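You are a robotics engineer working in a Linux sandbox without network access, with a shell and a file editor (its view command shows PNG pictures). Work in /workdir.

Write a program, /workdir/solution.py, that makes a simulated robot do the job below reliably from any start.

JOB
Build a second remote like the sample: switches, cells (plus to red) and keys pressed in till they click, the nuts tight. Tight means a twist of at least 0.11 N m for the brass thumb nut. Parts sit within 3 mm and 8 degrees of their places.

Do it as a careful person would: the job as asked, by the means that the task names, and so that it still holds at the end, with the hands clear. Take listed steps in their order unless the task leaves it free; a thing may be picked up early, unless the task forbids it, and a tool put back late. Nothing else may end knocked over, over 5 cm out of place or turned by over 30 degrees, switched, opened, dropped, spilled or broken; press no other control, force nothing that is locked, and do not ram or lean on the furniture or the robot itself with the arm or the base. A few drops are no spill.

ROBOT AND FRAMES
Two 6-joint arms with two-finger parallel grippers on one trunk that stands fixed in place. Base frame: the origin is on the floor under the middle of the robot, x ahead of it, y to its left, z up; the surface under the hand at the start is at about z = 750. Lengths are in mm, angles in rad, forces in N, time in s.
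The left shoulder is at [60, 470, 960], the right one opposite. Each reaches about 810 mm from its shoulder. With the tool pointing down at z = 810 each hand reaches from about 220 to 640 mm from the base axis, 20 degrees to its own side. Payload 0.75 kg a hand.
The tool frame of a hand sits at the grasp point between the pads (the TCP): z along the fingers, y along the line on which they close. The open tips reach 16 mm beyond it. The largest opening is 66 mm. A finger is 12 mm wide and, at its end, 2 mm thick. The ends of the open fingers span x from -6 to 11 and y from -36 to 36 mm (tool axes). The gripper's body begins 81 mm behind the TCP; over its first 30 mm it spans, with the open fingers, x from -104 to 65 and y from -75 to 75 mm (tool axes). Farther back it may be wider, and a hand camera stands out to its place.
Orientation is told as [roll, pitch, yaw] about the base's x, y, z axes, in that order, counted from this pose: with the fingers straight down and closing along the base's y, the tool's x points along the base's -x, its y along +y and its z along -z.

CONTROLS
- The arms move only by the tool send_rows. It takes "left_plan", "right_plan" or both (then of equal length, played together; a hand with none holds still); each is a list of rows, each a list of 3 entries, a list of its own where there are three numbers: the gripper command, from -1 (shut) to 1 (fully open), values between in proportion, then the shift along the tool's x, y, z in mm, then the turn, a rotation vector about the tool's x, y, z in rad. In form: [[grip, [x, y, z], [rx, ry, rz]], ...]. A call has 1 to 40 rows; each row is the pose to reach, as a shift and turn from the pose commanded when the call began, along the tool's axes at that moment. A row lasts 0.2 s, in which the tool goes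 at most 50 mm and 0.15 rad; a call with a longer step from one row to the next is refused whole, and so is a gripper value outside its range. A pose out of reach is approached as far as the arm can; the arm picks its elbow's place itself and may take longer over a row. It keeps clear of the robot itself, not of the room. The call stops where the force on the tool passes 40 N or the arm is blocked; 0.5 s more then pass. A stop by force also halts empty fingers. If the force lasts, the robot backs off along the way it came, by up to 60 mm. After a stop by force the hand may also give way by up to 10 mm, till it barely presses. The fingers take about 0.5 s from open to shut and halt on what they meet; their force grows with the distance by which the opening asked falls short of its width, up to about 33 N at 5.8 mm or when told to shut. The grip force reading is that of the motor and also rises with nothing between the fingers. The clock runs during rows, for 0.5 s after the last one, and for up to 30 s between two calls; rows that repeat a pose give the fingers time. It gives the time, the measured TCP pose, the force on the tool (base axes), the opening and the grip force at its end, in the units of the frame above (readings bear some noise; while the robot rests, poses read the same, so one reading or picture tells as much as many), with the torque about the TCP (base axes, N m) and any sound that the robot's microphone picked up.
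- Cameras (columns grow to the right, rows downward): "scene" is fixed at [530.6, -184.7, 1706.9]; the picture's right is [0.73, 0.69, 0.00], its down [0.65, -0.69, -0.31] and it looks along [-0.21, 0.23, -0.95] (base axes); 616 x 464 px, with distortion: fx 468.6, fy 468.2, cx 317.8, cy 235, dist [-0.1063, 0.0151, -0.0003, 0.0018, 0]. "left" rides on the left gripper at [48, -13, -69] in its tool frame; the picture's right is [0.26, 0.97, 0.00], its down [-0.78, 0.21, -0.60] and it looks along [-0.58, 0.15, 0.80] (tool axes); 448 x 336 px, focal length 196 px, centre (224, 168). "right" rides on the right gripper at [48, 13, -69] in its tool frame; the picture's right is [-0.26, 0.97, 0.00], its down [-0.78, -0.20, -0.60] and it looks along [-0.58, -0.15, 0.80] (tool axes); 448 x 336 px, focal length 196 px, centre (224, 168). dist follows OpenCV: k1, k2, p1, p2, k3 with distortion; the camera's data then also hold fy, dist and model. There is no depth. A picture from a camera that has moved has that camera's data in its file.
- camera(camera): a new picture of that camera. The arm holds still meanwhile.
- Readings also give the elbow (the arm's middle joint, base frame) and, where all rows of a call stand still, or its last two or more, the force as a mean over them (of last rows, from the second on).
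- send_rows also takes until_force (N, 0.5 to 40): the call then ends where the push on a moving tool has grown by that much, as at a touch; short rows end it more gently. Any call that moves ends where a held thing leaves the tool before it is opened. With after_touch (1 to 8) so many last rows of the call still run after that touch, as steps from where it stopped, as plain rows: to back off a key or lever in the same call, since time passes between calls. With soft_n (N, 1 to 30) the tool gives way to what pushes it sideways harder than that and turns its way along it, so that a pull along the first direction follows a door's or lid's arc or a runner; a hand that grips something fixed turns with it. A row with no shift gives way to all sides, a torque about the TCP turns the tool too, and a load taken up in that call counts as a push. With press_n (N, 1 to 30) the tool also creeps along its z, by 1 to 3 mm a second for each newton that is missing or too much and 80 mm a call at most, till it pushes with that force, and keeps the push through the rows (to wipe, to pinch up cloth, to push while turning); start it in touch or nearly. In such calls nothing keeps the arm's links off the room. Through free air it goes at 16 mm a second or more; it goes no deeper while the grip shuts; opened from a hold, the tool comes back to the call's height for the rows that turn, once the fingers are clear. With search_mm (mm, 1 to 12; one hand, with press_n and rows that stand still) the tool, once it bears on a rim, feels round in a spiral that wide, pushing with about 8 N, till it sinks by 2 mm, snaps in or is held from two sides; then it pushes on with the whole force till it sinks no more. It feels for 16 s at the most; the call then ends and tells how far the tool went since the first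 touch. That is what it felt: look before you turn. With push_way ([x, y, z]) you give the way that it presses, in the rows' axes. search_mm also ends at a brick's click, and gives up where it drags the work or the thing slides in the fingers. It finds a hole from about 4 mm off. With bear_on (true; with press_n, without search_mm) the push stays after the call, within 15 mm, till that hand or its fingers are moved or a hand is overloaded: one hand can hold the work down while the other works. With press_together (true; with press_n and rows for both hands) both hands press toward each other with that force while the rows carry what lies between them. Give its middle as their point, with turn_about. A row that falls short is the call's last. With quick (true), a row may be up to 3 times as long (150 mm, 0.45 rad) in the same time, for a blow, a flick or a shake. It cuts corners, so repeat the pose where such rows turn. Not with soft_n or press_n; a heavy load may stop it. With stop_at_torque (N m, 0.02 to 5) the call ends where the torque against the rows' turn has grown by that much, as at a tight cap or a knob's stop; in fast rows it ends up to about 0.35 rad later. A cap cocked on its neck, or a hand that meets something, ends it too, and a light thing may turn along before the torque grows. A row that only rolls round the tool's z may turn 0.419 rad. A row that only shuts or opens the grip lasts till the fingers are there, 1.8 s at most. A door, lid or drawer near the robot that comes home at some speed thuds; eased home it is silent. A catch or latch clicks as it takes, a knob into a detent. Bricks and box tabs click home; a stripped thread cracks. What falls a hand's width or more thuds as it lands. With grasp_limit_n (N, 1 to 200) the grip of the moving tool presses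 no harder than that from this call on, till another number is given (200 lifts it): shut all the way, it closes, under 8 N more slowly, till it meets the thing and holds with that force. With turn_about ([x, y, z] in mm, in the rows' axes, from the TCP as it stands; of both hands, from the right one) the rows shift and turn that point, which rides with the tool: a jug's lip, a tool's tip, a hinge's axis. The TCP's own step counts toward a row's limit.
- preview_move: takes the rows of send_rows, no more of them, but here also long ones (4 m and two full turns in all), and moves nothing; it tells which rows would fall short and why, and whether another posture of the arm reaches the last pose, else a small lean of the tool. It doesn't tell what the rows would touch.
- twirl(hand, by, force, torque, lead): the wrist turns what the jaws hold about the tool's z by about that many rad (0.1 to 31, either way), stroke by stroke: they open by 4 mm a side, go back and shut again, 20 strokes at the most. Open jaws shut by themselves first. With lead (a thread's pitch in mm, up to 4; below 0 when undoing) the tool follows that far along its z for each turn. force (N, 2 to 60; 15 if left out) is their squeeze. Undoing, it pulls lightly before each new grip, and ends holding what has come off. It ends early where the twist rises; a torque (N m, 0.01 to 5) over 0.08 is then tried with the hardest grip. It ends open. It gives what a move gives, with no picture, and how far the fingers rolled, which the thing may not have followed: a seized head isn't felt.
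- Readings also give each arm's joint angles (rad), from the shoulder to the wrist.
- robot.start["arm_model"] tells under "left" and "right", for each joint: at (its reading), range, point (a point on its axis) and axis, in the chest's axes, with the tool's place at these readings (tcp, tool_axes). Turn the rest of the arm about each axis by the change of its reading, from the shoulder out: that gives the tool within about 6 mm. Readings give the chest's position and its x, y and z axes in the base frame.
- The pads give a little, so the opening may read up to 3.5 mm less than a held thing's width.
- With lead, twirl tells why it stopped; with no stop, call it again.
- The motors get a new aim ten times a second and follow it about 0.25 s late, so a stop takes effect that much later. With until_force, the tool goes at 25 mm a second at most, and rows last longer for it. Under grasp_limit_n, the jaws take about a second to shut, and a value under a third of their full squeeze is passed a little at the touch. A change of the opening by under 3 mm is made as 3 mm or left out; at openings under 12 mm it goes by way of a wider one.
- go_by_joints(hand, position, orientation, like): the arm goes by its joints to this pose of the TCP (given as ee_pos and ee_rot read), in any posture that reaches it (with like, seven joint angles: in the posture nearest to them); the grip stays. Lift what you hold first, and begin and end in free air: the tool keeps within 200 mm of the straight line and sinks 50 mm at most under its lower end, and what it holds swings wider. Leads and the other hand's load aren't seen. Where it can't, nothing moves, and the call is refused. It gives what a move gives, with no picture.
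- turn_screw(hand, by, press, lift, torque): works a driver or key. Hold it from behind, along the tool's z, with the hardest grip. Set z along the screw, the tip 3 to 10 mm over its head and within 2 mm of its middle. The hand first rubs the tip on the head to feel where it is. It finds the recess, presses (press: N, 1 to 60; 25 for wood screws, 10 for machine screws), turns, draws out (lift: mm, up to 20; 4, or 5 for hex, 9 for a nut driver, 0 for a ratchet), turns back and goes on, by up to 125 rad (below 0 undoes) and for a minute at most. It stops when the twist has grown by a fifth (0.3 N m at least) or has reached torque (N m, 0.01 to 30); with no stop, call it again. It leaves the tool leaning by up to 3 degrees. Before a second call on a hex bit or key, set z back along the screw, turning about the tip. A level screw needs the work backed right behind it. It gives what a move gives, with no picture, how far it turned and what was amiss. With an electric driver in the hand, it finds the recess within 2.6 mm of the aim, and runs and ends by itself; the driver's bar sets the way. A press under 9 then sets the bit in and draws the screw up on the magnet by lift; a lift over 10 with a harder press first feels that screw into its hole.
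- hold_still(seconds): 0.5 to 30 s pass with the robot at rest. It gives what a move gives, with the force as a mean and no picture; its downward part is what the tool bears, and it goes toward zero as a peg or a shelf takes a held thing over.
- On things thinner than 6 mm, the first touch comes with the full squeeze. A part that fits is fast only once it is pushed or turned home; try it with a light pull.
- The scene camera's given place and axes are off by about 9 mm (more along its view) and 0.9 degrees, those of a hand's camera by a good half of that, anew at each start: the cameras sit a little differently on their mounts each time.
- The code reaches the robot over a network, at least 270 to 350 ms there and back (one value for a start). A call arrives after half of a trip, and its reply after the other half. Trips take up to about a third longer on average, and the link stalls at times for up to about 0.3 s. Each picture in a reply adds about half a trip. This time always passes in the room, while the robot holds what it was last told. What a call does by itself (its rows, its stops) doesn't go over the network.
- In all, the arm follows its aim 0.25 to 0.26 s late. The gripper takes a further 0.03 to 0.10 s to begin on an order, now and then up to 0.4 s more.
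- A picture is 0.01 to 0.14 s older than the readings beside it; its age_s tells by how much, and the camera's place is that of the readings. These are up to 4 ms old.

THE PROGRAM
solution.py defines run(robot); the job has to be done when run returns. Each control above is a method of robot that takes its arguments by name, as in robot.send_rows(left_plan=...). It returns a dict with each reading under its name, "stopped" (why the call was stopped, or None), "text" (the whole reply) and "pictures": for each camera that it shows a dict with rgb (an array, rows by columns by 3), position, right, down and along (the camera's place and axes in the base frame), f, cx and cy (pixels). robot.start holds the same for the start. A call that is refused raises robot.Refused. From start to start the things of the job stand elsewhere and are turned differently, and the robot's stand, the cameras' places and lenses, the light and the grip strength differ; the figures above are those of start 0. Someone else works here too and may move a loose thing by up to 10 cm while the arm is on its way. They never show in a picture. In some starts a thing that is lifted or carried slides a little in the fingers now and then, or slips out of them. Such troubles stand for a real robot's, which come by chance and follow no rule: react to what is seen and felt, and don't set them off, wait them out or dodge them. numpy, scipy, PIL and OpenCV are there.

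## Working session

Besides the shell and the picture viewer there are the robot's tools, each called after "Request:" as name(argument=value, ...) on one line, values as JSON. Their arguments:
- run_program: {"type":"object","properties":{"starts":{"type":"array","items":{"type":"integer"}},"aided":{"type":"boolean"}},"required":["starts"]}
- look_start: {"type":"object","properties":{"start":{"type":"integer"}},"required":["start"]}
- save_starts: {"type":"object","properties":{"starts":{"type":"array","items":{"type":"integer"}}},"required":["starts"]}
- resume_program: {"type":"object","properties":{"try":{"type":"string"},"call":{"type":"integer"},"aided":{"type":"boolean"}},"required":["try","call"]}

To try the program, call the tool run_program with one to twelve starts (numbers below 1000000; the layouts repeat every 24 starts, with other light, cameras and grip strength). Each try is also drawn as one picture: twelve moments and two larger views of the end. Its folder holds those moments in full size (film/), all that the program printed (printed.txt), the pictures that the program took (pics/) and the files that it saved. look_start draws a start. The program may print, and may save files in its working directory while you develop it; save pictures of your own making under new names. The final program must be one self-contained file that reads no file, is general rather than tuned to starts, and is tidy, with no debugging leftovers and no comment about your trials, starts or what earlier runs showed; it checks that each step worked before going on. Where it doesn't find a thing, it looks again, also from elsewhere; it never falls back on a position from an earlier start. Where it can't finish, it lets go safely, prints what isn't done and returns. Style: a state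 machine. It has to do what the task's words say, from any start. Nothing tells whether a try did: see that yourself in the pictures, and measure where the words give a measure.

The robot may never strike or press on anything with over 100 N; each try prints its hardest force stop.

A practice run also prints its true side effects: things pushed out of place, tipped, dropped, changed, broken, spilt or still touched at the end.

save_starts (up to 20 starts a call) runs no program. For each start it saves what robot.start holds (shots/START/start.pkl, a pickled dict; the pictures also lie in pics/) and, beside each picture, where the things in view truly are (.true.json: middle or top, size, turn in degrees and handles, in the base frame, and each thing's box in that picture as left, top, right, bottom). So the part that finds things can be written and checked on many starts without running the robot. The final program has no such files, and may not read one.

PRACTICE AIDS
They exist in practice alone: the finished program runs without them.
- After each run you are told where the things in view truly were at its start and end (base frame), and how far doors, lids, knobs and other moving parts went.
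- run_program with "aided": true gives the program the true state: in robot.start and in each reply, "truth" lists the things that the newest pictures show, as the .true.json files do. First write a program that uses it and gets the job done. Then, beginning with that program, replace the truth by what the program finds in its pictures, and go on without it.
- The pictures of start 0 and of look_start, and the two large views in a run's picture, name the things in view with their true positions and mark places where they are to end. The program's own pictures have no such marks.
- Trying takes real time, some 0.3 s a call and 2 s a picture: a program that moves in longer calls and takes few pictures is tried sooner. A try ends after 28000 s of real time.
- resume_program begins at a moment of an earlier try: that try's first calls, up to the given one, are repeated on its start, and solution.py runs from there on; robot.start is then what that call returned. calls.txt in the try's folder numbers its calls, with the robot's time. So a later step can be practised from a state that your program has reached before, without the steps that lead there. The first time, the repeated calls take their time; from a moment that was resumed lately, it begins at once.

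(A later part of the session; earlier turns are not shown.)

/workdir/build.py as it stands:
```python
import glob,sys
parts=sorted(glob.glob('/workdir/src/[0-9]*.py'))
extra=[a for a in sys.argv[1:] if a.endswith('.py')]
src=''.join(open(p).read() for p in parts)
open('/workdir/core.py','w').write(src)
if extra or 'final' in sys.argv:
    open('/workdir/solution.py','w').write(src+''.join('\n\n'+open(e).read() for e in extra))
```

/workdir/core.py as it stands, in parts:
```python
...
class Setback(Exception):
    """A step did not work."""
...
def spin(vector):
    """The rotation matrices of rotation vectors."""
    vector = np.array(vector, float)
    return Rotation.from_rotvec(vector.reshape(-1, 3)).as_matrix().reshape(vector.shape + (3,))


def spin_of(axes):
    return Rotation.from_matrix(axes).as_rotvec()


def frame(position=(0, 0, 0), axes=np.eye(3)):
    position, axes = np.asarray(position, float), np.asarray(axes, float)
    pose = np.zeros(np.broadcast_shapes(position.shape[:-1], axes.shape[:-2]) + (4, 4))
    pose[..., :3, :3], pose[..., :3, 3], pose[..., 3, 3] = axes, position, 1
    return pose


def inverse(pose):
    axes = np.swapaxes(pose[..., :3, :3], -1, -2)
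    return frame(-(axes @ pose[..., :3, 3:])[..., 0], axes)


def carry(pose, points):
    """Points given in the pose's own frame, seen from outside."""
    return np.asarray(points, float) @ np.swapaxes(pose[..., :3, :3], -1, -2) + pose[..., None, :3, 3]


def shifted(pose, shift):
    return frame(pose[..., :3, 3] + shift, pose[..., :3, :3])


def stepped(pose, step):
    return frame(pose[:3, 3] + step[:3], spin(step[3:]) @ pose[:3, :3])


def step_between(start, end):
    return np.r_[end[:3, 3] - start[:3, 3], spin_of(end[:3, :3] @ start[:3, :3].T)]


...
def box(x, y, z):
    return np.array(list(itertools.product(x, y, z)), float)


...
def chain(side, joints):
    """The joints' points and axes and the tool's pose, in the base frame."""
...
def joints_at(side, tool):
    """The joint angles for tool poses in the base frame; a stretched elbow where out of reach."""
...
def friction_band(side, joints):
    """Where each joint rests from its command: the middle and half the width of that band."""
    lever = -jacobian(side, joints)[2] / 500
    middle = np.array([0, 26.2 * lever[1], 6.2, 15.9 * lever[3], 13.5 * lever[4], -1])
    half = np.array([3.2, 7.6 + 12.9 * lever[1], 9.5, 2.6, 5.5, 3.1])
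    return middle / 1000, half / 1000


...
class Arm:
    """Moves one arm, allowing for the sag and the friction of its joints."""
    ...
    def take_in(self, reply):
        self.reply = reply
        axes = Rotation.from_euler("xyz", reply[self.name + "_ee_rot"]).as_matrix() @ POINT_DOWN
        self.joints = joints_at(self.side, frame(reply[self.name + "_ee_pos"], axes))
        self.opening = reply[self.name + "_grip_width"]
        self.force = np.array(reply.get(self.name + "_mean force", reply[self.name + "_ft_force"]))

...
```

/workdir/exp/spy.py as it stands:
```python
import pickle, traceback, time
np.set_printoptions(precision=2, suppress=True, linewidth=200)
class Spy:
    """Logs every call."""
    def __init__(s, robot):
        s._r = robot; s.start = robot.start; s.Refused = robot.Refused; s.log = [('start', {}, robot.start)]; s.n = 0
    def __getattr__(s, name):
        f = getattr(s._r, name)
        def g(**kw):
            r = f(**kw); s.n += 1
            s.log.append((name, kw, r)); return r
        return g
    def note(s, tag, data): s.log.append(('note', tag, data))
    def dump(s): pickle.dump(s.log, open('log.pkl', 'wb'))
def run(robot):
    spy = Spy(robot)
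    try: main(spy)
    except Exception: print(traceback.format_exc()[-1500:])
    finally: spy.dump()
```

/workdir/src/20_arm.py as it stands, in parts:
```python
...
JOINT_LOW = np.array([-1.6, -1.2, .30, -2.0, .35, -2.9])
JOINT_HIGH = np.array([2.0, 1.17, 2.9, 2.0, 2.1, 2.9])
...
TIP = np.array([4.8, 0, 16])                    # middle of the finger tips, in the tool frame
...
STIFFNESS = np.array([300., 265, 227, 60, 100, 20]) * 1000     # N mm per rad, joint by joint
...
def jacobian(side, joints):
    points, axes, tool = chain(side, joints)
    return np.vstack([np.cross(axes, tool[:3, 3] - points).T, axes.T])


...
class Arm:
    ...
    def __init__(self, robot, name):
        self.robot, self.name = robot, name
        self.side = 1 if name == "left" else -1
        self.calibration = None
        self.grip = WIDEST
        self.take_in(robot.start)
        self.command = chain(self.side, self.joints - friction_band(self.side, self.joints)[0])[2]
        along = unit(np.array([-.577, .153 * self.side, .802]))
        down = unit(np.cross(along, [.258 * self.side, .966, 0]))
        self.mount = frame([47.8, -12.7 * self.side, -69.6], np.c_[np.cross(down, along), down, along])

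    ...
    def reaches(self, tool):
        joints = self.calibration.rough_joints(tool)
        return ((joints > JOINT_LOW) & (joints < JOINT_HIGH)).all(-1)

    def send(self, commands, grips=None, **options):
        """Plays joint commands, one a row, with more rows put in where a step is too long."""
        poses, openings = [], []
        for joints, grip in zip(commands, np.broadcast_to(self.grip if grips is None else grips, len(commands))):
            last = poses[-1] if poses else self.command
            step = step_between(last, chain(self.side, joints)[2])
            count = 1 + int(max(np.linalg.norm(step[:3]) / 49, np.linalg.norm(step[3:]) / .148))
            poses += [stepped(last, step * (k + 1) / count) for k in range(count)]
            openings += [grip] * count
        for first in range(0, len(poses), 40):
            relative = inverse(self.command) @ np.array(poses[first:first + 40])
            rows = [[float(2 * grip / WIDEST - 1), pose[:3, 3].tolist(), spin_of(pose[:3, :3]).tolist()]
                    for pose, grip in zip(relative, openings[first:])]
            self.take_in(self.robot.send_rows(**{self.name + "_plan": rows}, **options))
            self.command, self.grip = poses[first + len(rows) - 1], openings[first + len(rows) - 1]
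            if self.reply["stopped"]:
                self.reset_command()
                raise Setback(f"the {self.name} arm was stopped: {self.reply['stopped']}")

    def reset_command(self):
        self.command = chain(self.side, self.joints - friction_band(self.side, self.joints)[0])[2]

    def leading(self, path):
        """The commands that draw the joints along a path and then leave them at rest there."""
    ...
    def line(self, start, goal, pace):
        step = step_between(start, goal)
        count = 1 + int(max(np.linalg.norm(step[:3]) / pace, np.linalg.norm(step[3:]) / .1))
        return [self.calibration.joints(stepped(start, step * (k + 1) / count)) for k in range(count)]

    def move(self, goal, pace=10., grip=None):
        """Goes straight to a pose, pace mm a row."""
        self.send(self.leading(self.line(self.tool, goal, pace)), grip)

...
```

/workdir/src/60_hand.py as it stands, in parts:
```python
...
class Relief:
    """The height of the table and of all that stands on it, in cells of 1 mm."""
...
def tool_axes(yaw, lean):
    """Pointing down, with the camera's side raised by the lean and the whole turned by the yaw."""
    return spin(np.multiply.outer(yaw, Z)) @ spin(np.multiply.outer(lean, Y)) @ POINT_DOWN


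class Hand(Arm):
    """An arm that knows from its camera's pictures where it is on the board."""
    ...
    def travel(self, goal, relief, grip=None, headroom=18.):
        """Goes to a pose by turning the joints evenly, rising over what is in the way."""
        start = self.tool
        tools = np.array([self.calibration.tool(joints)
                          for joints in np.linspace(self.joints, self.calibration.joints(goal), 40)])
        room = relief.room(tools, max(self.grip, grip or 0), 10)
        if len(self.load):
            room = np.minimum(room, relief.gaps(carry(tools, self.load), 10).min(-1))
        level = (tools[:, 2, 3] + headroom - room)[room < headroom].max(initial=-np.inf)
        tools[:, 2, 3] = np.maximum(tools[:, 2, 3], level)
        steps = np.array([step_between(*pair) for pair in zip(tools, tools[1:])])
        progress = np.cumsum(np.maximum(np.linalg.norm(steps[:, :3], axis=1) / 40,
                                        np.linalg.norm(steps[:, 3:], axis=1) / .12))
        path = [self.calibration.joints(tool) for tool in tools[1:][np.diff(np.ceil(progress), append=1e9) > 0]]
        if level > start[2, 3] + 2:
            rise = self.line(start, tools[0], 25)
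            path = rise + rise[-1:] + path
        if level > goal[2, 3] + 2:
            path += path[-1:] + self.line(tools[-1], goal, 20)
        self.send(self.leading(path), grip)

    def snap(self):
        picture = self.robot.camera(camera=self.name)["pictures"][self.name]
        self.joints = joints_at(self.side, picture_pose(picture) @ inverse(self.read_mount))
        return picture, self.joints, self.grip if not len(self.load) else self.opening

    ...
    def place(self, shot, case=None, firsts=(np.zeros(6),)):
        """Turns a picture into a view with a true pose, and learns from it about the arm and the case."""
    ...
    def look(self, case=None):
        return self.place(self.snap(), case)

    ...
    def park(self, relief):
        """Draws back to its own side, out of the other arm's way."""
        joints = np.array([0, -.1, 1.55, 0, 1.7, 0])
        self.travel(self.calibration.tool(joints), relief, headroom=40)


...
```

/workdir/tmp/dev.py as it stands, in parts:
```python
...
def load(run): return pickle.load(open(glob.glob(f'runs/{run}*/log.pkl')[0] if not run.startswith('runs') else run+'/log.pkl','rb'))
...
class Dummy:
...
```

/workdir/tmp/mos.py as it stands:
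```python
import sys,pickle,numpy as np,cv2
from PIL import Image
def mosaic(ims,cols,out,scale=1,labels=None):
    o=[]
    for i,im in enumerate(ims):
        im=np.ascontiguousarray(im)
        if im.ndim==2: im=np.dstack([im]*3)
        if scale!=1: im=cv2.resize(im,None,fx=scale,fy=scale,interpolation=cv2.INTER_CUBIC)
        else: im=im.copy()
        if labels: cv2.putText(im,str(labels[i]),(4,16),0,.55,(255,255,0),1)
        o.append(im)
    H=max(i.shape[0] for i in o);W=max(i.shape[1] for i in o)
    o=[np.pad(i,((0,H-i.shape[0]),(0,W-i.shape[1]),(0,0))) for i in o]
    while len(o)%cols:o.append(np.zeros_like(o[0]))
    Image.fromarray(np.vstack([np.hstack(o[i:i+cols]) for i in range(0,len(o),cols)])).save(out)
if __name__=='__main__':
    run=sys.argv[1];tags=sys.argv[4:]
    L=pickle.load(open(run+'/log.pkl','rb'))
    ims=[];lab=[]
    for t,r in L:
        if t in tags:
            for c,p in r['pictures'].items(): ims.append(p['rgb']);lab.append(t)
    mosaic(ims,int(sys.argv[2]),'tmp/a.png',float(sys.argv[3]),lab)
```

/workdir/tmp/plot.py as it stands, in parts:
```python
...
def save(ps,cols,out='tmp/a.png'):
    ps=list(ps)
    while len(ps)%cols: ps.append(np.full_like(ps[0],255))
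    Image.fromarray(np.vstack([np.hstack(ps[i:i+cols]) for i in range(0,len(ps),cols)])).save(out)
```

```bash
cd /workdir; cat > tmp/t9.py <<'E'
from dev import *
np.set_printoptions(precision=1,suppress=True,linewidth=200)
L=load(sys.argv[1]);n=sys.argv[2]
A=Arm(Dummy(L),n);cmd=A.command
print(A.joints,[r['text'] for k,kw,r in L if k=='send_rows'][3])
for k,kw,r in L:
    if k=='send_rows' and n+'_plan' in kw:
        P=[cmd@frame(x[1],spin(x[2])) for x in kw[n+'_plan']];cmd=P[-1]
        A.take_in(r);Q=joints_at(A.side,np.array(P))
        mid,half=friction_band(A.side,A.joints)
        tr=chain(A.side,A.joints-mid)[2]
        print(len(Q),np.round(A.joints,2).tolist(),(A.joints-Q[-1]-mid)*1000,(Q[-2]-Q[-1])/half if len(Q)>1 else '',step_between(cmd,tr)[:3],np.round(Q[:,4].min(),2),np.round(np.abs(Q[:,5]).max(),2),r['text'][:40].split('t:')[0])
E
OMP_NUM_THREADS=1 python3 tmp/t9.py 007_start44 left
```

```text
[0.7 0.1 1.6 0.  1.4 0.7] t: 13.2
left_ee_pos: [251.4, 489.0, 876.9]
left_ee_rot: [0.003, 0.651, -0.211]
left_ft_force: [-0.7, -0.1, -1.6]
left_ft_torque: [-0.03, -0.13, 0.04]
left_grip_width: 36.0
left_grasp_force: 0.0
left_joint angles: [0.024, 0.134, 0.0, 2.229, -0.119, 1.422, -0.133]
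left_elbow: [158.9, 467.8, 1249.0]
right_ee_pos: [386.1, -468.8, 1099.5]
right_ee_rot: [-0.009, 0.009, -0.001]
right_ft_force: [0.2, -1.1, -0.2]
right_ft_torque: [0.01, -0.02, -0.03]
right_grip_width: 66.0
right_grasp_force: 0.1
right_joint angles: [0.009, -0.098, 0.0, 1.552, -0.009, 1.698, 0.007]
right_elbow: [90.0, -470.0, 1264.0]
left joints allow a turn about the tool's z of: [2.793, -3.142]
chest position: [0.1, -0.1, 960.1]
chest axes: [[1.0, 0.0, 0.0], [0.0, 1.0, 0.0], [0.0, 0.0, 1.0]]
15 [-0.37, 0.19, 2.13, -0.34, 1.39, -0.42] [  1.9   8.6 -10.5  -4.    4.2   3.3] [-1.  1.  1. -1. -1. -1.] [ 2.4  1.3 -0.1] 1.39 0.61 
5 [-0.21, 0.14, 2.21, -0.25, 1.4, -0.29] [-0.6  4.5  3.8 -5.9 -0.2  5.7] [ 1. -1.  1.  1.  1.  1.] [-1.8  0.9 -1.2] 1.41 0.33 
5 [0.02, 0.13, 2.23, -0.12, 1.42, -0.13] [ 3.7 11.5  2.3 -3.1 -3.   4.2] [ 1. -1.  1.  1.  1.  1.] [-1.2 -0.1 -2.8] 1.43 0.2 
5 [0.21, 0.15, 2.2, -0.0, 1.44, -0.0] [-3.4 13.5  1.3 -4.1 -4.7 -2.1] [ 1.  1. -1.  1.  1.  1.] [-0.5  1.6 -3.4] 1.44 0.04 
5 [0.36, 0.19, 2.14, 0.09, 1.45, 0.11] [ 3.9 14.9 -4.3 -0.3 -1.4  3.8] [ 1.  1. -1.  1.  1.  1.] [ 0.2 -0.9 -2.9] 1.46 0.11 
11 [0.0, -0.1, 1.56, -0.01, 1.7, 0.0] [ 4.9 -3.8  8.7 -7.1 -1.2  2. ] [-1. -1. -1. -1.  1. -1.] [-1.7 -0.2 -1.4] 1.49 0.1 
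11 [-0.41, 0.33, 1.89, -0.12, 1.38, -0.2] [ 4.8  8.  -1.8 -8.9 -0.6  6.8] [-1.  1.  1. -1. -1. -1.] [ 0.2  0.4 -2.1] 1.38 0.21 
5 [-0.48, 0.22, 2.1, -0.21, 1.34, -0.32] [ 1.3  7.4 -1.5 -5.  -0.8  4.7] [-1. -1.  1. -1. -1. -1.] [-0.1  0.6 -1.6] 1.34 0.33 
8 [-0.15, 0.28, 2.02, -0.3, 1.36, -0.45] [ 0.2 10.9 -3.8 -6.2  1.   1.1] [ 1.  1. -1. -1.  1. -1.] [ 0.3  1.2 -2.1] 1.35 0.45 
5 [-0.01, 0.36, 1.89, -0.26, 1.42, -0.4] [ 1.1  6.6  3.3 -2.4 -2.2  6.4] [ 1.  1. -1.  1.  1.  1.] [-1.2  0.1 -2.6] 1.41 0.42 
7 [0.26, 0.27, 2.02, -0.03, 1.38, -0.06] [-0.7 13.8  3.7 -3.9 -6.  -0.8] [ 1. -1.  1.  1. -1.  1.] [-1.3  1.3 -4.7] 1.38 0.29 
13 [0.66, 0.5, 1.57, -0.28, 1.37, -0.69] [ 1.1  7.4  0.7 -0.1 -2.   0.6] [ 1.  1. -1. -1. -1. -1.] [-0.6 -0.1 -3.3] 1.37 0.7 
5 [0.62, 0.62, 1.41, -0.44, 1.48, -0.83] [-1.4  7.8 -8.6  0.4  6.8 -0. ] [-1.  1. -1. -1.  1. -1.] [ 0.7  0.2 -1.1] 1.44 0.83 
10 [0.92, 0.69, 1.26, 0.03, 1.66, 0.06] [ 1.4  8.4 -3.2  2.   3.5 -0.5] [ 1.  1. -1.  1.  1.  1.] [-1.  -0.2 -2.7] 1.52 0.69 
10 [1.21, 0.45, 1.66, -0.14, 1.41, -0.33] [ 0.1 10.2  2.6  4.6 -3.6 -1.3] [ 1. -1.  1. -1. -1. -1.] [-1.3  0.7 -4.6] 1.41 0.33 
13 [1.12, 0.32, 1.94, -0.71, 1.02, -1.18] [-2.2  4.4 -0.   4.4 -0.8 -1.3] [-1. -1.  1. -1. -1. -1.] [-0.1  0.8 -2.1] 1.02 1.18 
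23 [0.84, 0.39, 1.75, 0.17, 1.33, 0.4] [-0.7  8.1 -0.1  0.6 -2.5  0.2] [-1.  1. -1.  1.  1.  1.] [ 0.   0.2 -3.1] 1.04 1.14 
15 [0.88, 0.7, 1.27, 0.59, 1.03, 1.59] [ 0.5  9.8 -6.7 -0.5  2.4 -1.6] [ 1.  1. -1.  1. -1.  1.] [ 0.1 -0.7 -3.4] 1.02 1.59 
9 [0.83, 0.71, 1.26, 0.41, 0.72, 2.26] [ 3.5  4.8  0.  -1.9 -4.4  2.7] [-1.  1. -1. -1. -1.  1.] [-1.1 -1.3 -2.7] 0.71 2.26 
14 [0.06, 0.14, 2.12, 0.4, 0.61, 2.05] [ -1.3  -0.2  -5.9 -15.    3.4  12.5] [-1. -1.  1.  1. -1. -1.] [1.3 1.8 1.1] 0.6 2.24 
13 [0.2, -0.12, 2.59, 0.73, 0.92, 0.82] [ 0.2  9.5 -2.2 -1.7 -2.6 -1.4] [ 1. -1.  1.  1.  1. -1.] [ 0.3  0.3 -1.8] 0.64 1.96 
6 [-0.17, -0.15, 2.59, 0.42, 1.11, 0.52] [ 67.2  15.3  -2.4  45.7 -29.5  60.8] [-1. -1.  1. -1.  1. -1.] [  5.6 -15.1  -2.2] 1.01 0.69 
14 [-0.24, -0.14, 2.46, -0.14, 1.06, -0.41] [42.6  3.3  9.7 20.6 -4.  56.6] [-1.  1. -1. -1. -1. -1.] [  0.7 -12.2  -3. ] 1.06 0.47 
24 [-0.42, 0.31, 1.97, 0.6, 1.1, 0.91] [ 14.   -7.3  25.6  19.  -26.4  20.6] [-1.  1. -1.  1.  1.  1.] [-0.8 -7.5 -2.7] 1.08 0.9 
24 [-0.27, 0.39, 1.67, -0.05, 1.14, -0.42] [12.2 -4.3 20.4  4.7 -7.5 32.1] [ 1.  1. -1. -1.  1. -1.] [-3.  -7.2 -3.7] 1.11 0.84 
24 [0.38, -0.12, 2.56, -0.82, 0.82, -1.13] [ 50.4  23.1 -20.2  25.1  31.5  40.7] [ 1. -1.  1. -1. -1. -1.] [  0.  -11.6  -1.3] 0.79 1.17 
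13 [0.85, -0.14, 2.56, -0.93, 0.51, -1.59] [ 28.5  33.6 -40.9   0.5  23.9  43. ] [ 1. -1.  1. -1. -1. -1.] [  4.5 -12.    1.7] 0.48 1.63 
14 [1.24, 0.53, 1.53, -0.21, 0.59, -2.86] [-12.   37.8 -74.4  -3.7  33.   11.8] [ 1.  1. -1.  1.  1. -1.] [ 12.4 -11.    3.1] 0.5 2.87 
40 [0.06, -0.08, 1.55, -0.0, 1.66, -0.02] [ 32.5  18.6  -5.8  -2.1 -12.4  49. ] [ 10.    1.   -0.1  -2.1  -5.2 -23.6] [  5.6 -10.6  -4.3] 0.62 2.87 
4 [0.03, -0.1, 1.56, 0.0, 1.69, 0.05] [28.  -0.5  7.3  4.5 -6.4 53.5] [-1. -1.  1.  1.  1.  1.] [ -0.1 -10.   -2. ] 1.7 0.0 
```

```bash
cd /workdir; python3 - <<'E'
import sys;sys.path.insert(0,'tmp')
from dev import *
L=load('007_start44')
R=[(kw,r) for k,kw,r in L if k=='send_rows' and 'left_plan' in kw]
for i in (21,):
    print(R[i][1]['text']);print([k for k in R[i][1]], R[i][1]['stopped'])
import collections
C=collections.Counter()
for run in('007_start44','007_start24','007_start27'):
    for k,kw,r in load(run):
        if k=='send_rows':
            for l in r['text'].split('\n'):
                if not any(l.startswith(p) for p in('t:','left_','right_','chest')): C[''.join(c for c in l if not c.isdigit())[:150]]+=1
print(C)
print(L[0][2]['arm_model']['left'])
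E
```

```text
t: 111.5
left_ee_pos: [208.9, 420.8, 862.3]
left_ee_rot: [-0.019, 0.522, 0.949]
left_ft_force: [4.5, 0.0, -1.8]
left_ft_torque: [0.02, -0.14, 0.06]
left_grip_width: 66.0
left_grasp_force: 0.0
left_joint angles: [-0.168, -0.148, 0.0, 2.595, 0.422, 1.108, 0.518]
left_elbow: [74.1, 472.1, 1266.1]
left hand out of reach, approached as far as the arm can: row 3 (row 3: the arm would meet the robot's body; short by 15.0 mm and 0.035 rad)
right_ee_pos: [386.6, -469.2, 1100.4]
right_ee_rot: [-0.007, 0.01, -0.002]
right_ft_force: [0.6, -1.2, 0.2]
right_ft_torque: [0.02, 0.03, -0.02]
right_grip_width: 66.0
right_grasp_force: 0.0
right_joint angles: [0.007, -0.094, 0.0, 1.546, -0.007, 1.702, 0.007]
right_elbow: [91.0, -470.0, 1264.1]
left joints allow a turn about the tool's z of: [3.491, -2.443]
chest position: [0.1, -0.1, 960.1]
chest axes: [[1.0, 0.0, 0.0], [0.0, 1.0, 0.0], [0.0, 0.0, 1.0]]
['stopped', 'text', 't', 'left_ee_pos', 'left_ee_rot', 'left_ft_force', 'left_ft_torque', 'left_grip_width', 'left_grasp_force', 'left_joint angles', 'left_elbow', 'left hand out of reach, approached as far as the arm can', 'right_ee_pos', 'right_ee_rot', 'right_ft_force', 'right_ft_torque', 'right_grip_width', 'right_grasp_force', 'right_joint angles', 'right_elbow', "left joints allow a turn about the tool's z of", 'chest position', 'chest axes', 'truth', 'pictures'] None
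Counter({"left joints allow a turn about the tool's z of: [., -.]": 85, "right joints allow a turn about the tool's z of: [., -.]": 56, "left hand out of reach, approached as far as the arm can: row  (row : the arm would meet the robot's body; short by . mm and . rad)": 1})
{'at': [0.6929, 0.07662, 0.0, 1.64096, 0.0007, 1.43501, 0.69132], 'range': [[-3.05433, 3.05433], [-1.81514, 1.22173], [0.0, 0.0], [0.03491, 3.10669], [-3.05433, 3.05433], [-1.8326, 2.19911], [-3.05433, 3.05433]], 'point': [[60.0, 470.0, -48.0], [60.0, 470.0, 0.0], [60.0, 470.0, 0.0], [123.4, 417.4, 294.6], [275.6, 291.0, 265.3], [351.7, 227.8, 250.7], [350.7, 228.5, 145.9]], 'axis': [[0.0, 0.0, -1.0], [0.6388, 0.7694, 0.0], [0.0, 0.0, 0.0], [0.6388, 0.7694, 0.0], [-0.7611, 0.6319, 0.1463], [0.6387, 0.7695, -0.0007], [0.009, -0.0065, 0.9999]], 'slides': [False, False, False, False, False, False, False], 'tcp': [350.0, 229.1, 50.9], 'tool_axes': [[-1.0, 0.0006, 0.0082], [0.0006, 1.0, 0.0065], [-0.0082, 0.0065, -0.9999]]}
```

```bash
cd /workdir; tail -3 runs/007_start24/calls.txt; python3 - <<'E'
p='/workdir/src/20_arm.py';s=open(p).read()
s=s.replace('''        self.command = chain(self.side, self.joints - friction_band(self.side, self.joints)[0])[2]
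        along''','''        self.reset_command()
        along''')
s=s.replace('''            if self.reply["stopped"]:
                self.reset_command()
                raise Setback(f"the {self.name} arm was stopped: {self.reply['stopped']}")

    def reset_command(self):
        self.command = chain(self.side, self.joints - friction_band(self.side, self.joints)[0])[2]
''','''            if self.reply["stopped"] or "out of reach" in self.reply["text"]:
                self.reset_command()
                raise Setback(f"the {self.name} arm fell short: {self.reply['stopped'] or 'out of reach'}")

    def reset_command(self, share=1.):
        """Shifts the pose believed to be commanded toward the one that the joints' rest points to."""
        resting = chain(self.side, self.joints - friction_band(self.side, self.joints)[0])[2]
        self.command = resting if share == 1 else stepped(self.command, share * step_between(self.command, resting))
        self.trust = 1 if share == 1 else self.trust + 1

    def follow(self, path, grip=None):
        """Draws the joints along a path through free air."""
        self.send(self.leading(path), grip)
        self.reset_command(max(1 / (self.trust + .5), .2))
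''')
s=s.replace("self.send(self.leading(self.line(self.tool, goal, pace)), grip)","self.follow(self.line(self.tool, goal, pace), grip)")
open(p,'w').write(s)
p='/workdir/src/60_hand.py';s=open(p).read()
s=s.replace("self.send(self.leading(path), grip)","self.follow(path, grip)")
open(p,'w').write(s)
E
cat >> exp/spy.py <<'E'
def restore(robot, run, tag='state', k=-1):
    """Rebuilds the hands from the log of the try that is resumed."""
    L = pickle.load(open('/workdir/runs/' + run + '/log.pkl', 'rb'))
    st = [d for kk, t, d in L if kk == 'note' and t == tag][k]
    first = robot.start
    robot.start = L[0][2]; robot.log[0] = L[0]
    hands = []
    for name, mount, cal, command in st:
        h = Hand(robot, name, cal['state'][:4]); h.mount = mount; h.calibration.__dict__.update(cal); h.command = command
        h.take_in(first); h.grip = h.opening
        hands.append(h)
    return hands, L
def keep(robot, hands):
    import copy
    robot.note('state', [(h.name, h.mount, copy.deepcopy(h.calibration.__dict__), h.command) for h in hands])
def tip_at(p, axes): return frame(np.array(p, float) - axes @ TIP, axes)
E
cat > exp/e2.py <<'E'
def main(robot):
    hands, L = restore(robot, '007_start24')
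    relief = Relief([box((-150, 150), (-460, 460), [40]), box((-60, 80), (230, 430), [62])])
    h = hands[0]
    # preview format
    rel = inverse(h.command) @ np.array([frame([200, 400, 1000], tool_axes(1., .5)), frame([200, 400, 790], tool_axes(1., .5)), frame([750, 0, 790], tool_axes(1., 0))])
    print(robot.preview_move(left_plan=[[1, p[:3, 3].tolist(), spin_of(p[:3, :3]).tolist()] for p in rel]))
    rs = np.random.default_rng(0)
    for k in range(250):
        ax = tool_axes(rs.uniform(-2.3, 2.3), rs.uniform(-.85, .6)); p = [rs.uniform(170, 270), rs.uniform(-100, 600), rs.uniform(750, 790 if k % 2 else 880)]
        T = tip_at(p, ax); q = joints_at(1, T)
        if not ((q > JOINT_LOW) & (q < JOINT_HIGH)).all(): continue
        rel = inverse(h.command) @ np.array([shifted(T, [120, 0, 100]), shifted(T, [100, 0, 0]), T])
        try: r = robot.preview_move(left_plan=[[0, p[:3, 3].tolist(), spin_of(p[:3, :3]).tolist()] for p in rel])
        except robot.Refused as e: continue
        robot.note('pv', (T, r['text']))
    for h, spots in zip(hands, ([(-30, 205, 0), (60, -105, .5), (-30, 205, 1.6)], [(-40, -270, 0), (-30, -130, -.5)])):
        for x, y, yaw in spots:
            ax = tool_axes(yaw, 0.)
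            if not h.reaches(tip_at([x, y, 0], ax)): print('no reach', x, y); continue
            h.travel(tip_at([x, y, 20], ax), relief, 0); h.look(); out = []
            for z in (10, 4, 2, 0, -2, -4):
                goal = tip_at([x, y, z], ax); h.send(h.leading(h.line(h.tool, goal, 3))[:-1]); out.append(carry(h.tool, [TIP])[0] - [x, y, z])
                robot.note('press', (h.name, z, h.joints, joints_at(h.side, h.command), h.force, h.tool))
            print(h.name, x, y, 'approach', np.array(out).round(1).tolist())
            v = h.look(); print('  tip seen', carry(h.tool, [TIP])[0], v.step[:3])
            q0 = joints_at(h.side, h.command); J = jacobian(h.side, h.joints); dq = (J[:3].T @ -Z) / STIFFNESS
            for F in (0, 5, 10, 15, 20, 25, 10, 0):
                qs = np.linspace(joints_at(h.side, h.command), q0 + F * dq, 4)[1:]
                h.send(list(qs) + [qs[-1]] * 3)
                robot.note('press', (h.name, ('F', F), h.joints, joints_at(h.side, h.command), h.force, h.tool))
                print('  F', F, h.force, h.reply[h.name + '_ft_torque'], 'tip', carry(h.tool, [TIP])[0] - [x, y, 0], 'e', ((h.joints - joints_at(h.side, h.command)) * 1000).round(0))
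                if F == 25: v = h.place(h.snap()); print('  seen', carry(h.tool, [TIP])[0] - [x, y, 0], v.step[3:6] * 1000)
            h.move(tip_at([x, y, 30], ax)); h.look()
        h.park(relief)
E
python3 build.py exp/spy.py exp/e2.py
```

```text
85 186.7 s send_rows
86 187.0 s camera
87 191.6 s send_rows
```

Request:
resume_program(try="007_start24", call=87, aided=true)

```text
start 24: the program ran to its end; ended at 274 s after 205 calls; force stops 1, the hardest at 50 N; side effects: remote board is still touched; picture: runs/008_start24/film.png
truly, at the start (base frame, mm): clear key plate middle [434.0, -70.0, 770.0], turned -90.0 degrees; key switch middle [286.0, 24.0, 764.0], turned 84.0 degrees; key switch middle [255.0, 68.0, 755.0], turned 164.0 degrees; key switch middle [472.0, 275.0, 764.0], turned 28.0 degrees; key switch middle [350.0, 320.0, 764.0], turned -63.0 degrees; key switch middle [473.0, 160.0, 764.0], turned -38.0 degrees; key switch middle [450.0, 343.0, 764.0], turned -15.0 degrees; key switch middle [253.0, 259.0, 759.0], turned 174.0 degrees; key switch middle [407.0, 272.0, 764.0], turned 160.0 degrees; orange cell middle [439.0, -215.0, 766.0], turned -90.0 degrees; orange cell middle [391.0, -215.0, 766.0], turned -90.0 degrees; brass thumb nut middle [361.0, -282.0, 760.0], turned -1.0 degrees; brass thumb nut middle [472.0, -267.0, 766.0], turned -160.0 degrees; blue rocker key middle [279.0, -30.0, 768.0], turned 1.0 degrees; red rocker key middle [279.0, -181.0, 768.0], turned -55.0 degrees; green rocker key middle [291.0, -262.0, 768.0], turned 156.0 degrees
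truly, at the end (base frame, mm): clear key plate middle [434.0, -70.0, 770.0], turned -90.0 degrees; key switch middle [286.0, 24.0, 764.0], turned 93.0 degrees; key switch middle [255.0, 68.0, 755.0], turned 164.0 degrees; key switch middle [473.0, 275.0, 764.0], turned 42.0 degrees; key switch middle [350.0, 320.0, 764.0], turned -5.0 degrees; key switch middle [473.0, 160.0, 764.0], turned -29.0 degrees; key switch middle [450.0, 343.0, 764.0], turned 38.0 degrees; key switch middle [253.0, 259.0, 759.0], turned 174.0 degrees; key switch middle [407.0, 272.0, 764.0], turned 137.0 degrees; orange cell middle [439.0, -215.0, 766.0], turned -90.0 degrees; orange cell middle [391.0, -215.0, 766.0], turned -90.0 degrees; brass thumb nut middle [361.0, -282.0, 760.0], turned -1.0 degrees; brass thumb nut middle [472.0, -267.0, 766.0], turned -160.0 degrees; blue rocker key middle [279.0, -30.0, 768.0], turned 1.0 degrees; red rocker key middle [279.0, -181.0, 768.0], turned -55.0 degrees; green rocker key middle [291.0, -262.0, 768.0], turned 156.0 degrees
: [759.0, 769.0]}, {'name': 'key switch', 'centre': [253.0, 259.0, 759.0], 'size': [10.0, 28.0, 18.0], 'yaw': 174.0, 'tilt': 0, 'foot_top_z': [750.0, 768.0]}, {'name': 'key switch', 'centre': [407.0, 272.0, 764.0], 'size': [10.0, 28.0, 18.0], 'yaw': 160.0, 'tilt': 90, 'foot_top_z': [759.0, 769.0]}, {'name': 'orange cell', 'centre': [439.0, -215.0, 766.0], 'size': [50.0, 14.0, 14.0], 'yaw': -90.0, 'tilt': 11, 'foot_top_z': [758.0, 774.0]}, {'name': 'orange cell', 'centre': [391.0, -215.0, 766.0], 'size': [50.0, 14.0, 14.0], 'yaw': -90.0, 'tilt': 11, 'foot_top_z': [758.0, 774.0]}, {'name': 'brass thumb nut', 'centre': [361.0, -282.0, 760.0], 'size': [20.0, 19.0, 14.0], 'yaw': -1.0, 'tilt': 90, 'foot_top_z': [747.0, 772.0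]}, {'name': 'brass thumb nut', 'centre': [472.0, -267.0, 766.0], 'size': [20.0, 19.0, 14.0], 'yaw': -160.0, 'tilt': 0, 'foot_top_z': [759.0, 773.0]}, {'name': 'blue rocker key', 'centre': [279.0, -30.0, 768.0], 'size': [16.0, 50.0, 17.0], 'yaw': 1.0, 'tilt': 0, 'foot_top_z': [759.0, 776.0]}, {'name': 'red rocker key', 'centre': [279.0, -181.0, 768.0], 'size': [16.0, 50.0, 17.0], 'yaw': -55.0, 'tilt': 0, 'foot_top_z': [759.0, 776.0]}, {'name': 'green rocker key', 'centre': [291.0, -262.0, 768.0], 'size': [16.0, 50.0, 17.0], 'yaw': 156.0, 'tilt': 0, 'foot_top_z': [759.0, 776.0]}], 'pictures': {}}
left -30 205 approach [[-0.8, 1.1, -2.0], [-0.1, 0.4, -0.7], [1.1, -0.1, -0.9], [1.1, 0.2, -0.0], [1.2, 0.3, 1.9], [1.3, 0.3, 3.9]]
  tip seen [-28.96 204.83   0.01] [-0.05 -0.33  0.29]
  F 0 [-4.44  2.28 25.64] [0.08, 0.42, -0.02] tip [ 1.28 -0.1   0.16] e [  1. -12.  -3. -11.  12.   7.]
  F 5 [-4.88  2.34 29.34] [0.05, 0.4, 0.01] tip [ 1.34 -0.09  0.05] e [ -3. -18.  -6.  -2.   9.  -5.]
  F 10 [-4.03  1.39 31.16] [0.1, 0.51, -0.04] tip [ 1.42 -0.03  0.04] e [ -4. -24.  -9.   2.   8.  -9.]
  F 15 [-3.69  0.96 34.2 ] [-0.05, 0.26, 0.03] tip [ 1.47 -0.    0.04] e [ -3. -31. -12.  -3.   7.  -5.]
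Traceback (most recent call last):
  File "solution.py", line 1085, in run
    try: main(spy)
         ~~~~^^^^^
  File "solution.py", line 1135, in main
    h.send(list(qs) + [qs[-1]] * 3)
    ~~~~~~^^^^^^^^^^^^^^^^^^^^^^^^^
  File "solution.py", line 258, in send
    raise Setback(f"the {self.name} arm fell short: {self.reply['stopped'] or 'out of reach'}")
<run_path>.Setback: the left arm fell short: stopped in row 5 (left hand): the force on the tool passed its limit at 50 N (the readings are from after the stop); the commanded pose is now the measured one
```

```bash
cd /workdir; head -c 900 runs/008_start24/printed.txt; echo; ls runs/002_start1 runs/004_start8 runs/005_start8 runs/005_start32; python3 - <<'E'
from PIL import Image
import glob
fs=[sorted(glob.glob(f'runs/{r}/film/*'))[k] for r in('004_start8','005_start8','005_start32') for k in(0,-1)]
ims=[Image.open(f).convert('RGB') for f in fs]
w,h=ims[0].size
o=Image.new('RGB',(w*3,h*2))
for i,m in enumerate(ims):o.paste(m.resize((w,h)),(i//2*w,i%2*h))
o.save('tmp/a.png')
E
```

```text
{'stopped': None, 'text': "left hand would fall short: row 2, 3 (row 2: the arm would meet the robot's body; short by 88.0 mm and 0.0 rad; no clear posture reaches the last pose from here)", 'left hand would fall short': "row 2, 3 (row 2: the arm would meet the robot's body; short by 88.0 mm and 0.0 rad; no clear posture reaches the last pose from here)", 'truth': [{'name': 'clear key plate', 'centre': [434.0, -70.0, 770.0], 'size': [172.0, 56.0, 5.0], 'yaw': -90.0, 'tilt': 0, 'foot_top_z': [768.0, 773.0]}, {'name': 'key switch', 'centre': [286.0, 24.0, 764.0], 'size': [10.0, 28.0, 18.0], 'yaw': 84.0, 'tilt': 90, 'foot_top_z': [759.0, 769.0]}, {'name': 'key switch', 'centre': [255.0, 68.0, 755.0], 'size': [10.0, 28.0, 18.0], 'yaw':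 164.0, 'tilt': 90, 'foot_top_z': [750.0, 760.0]}, {'name': 'key switch', 'centre': [472.0, 275.0, 764.0], 'size': [10.0, 28.0, 18.0], 'yaw': 28.0, 'tilt': 90,
runs/002_start1:
pics

runs/004_start8:
calls.txt
film
film.png
log.pkl
pics
printed.txt
solution.py

runs/005_start32:
calls.txt
film
film.png
log.pkl
pics
printed.txt
solution.py

runs/005_start8:
calls.txt
film
film.png
log.pkl
pics
printed.txt
solution.py
```

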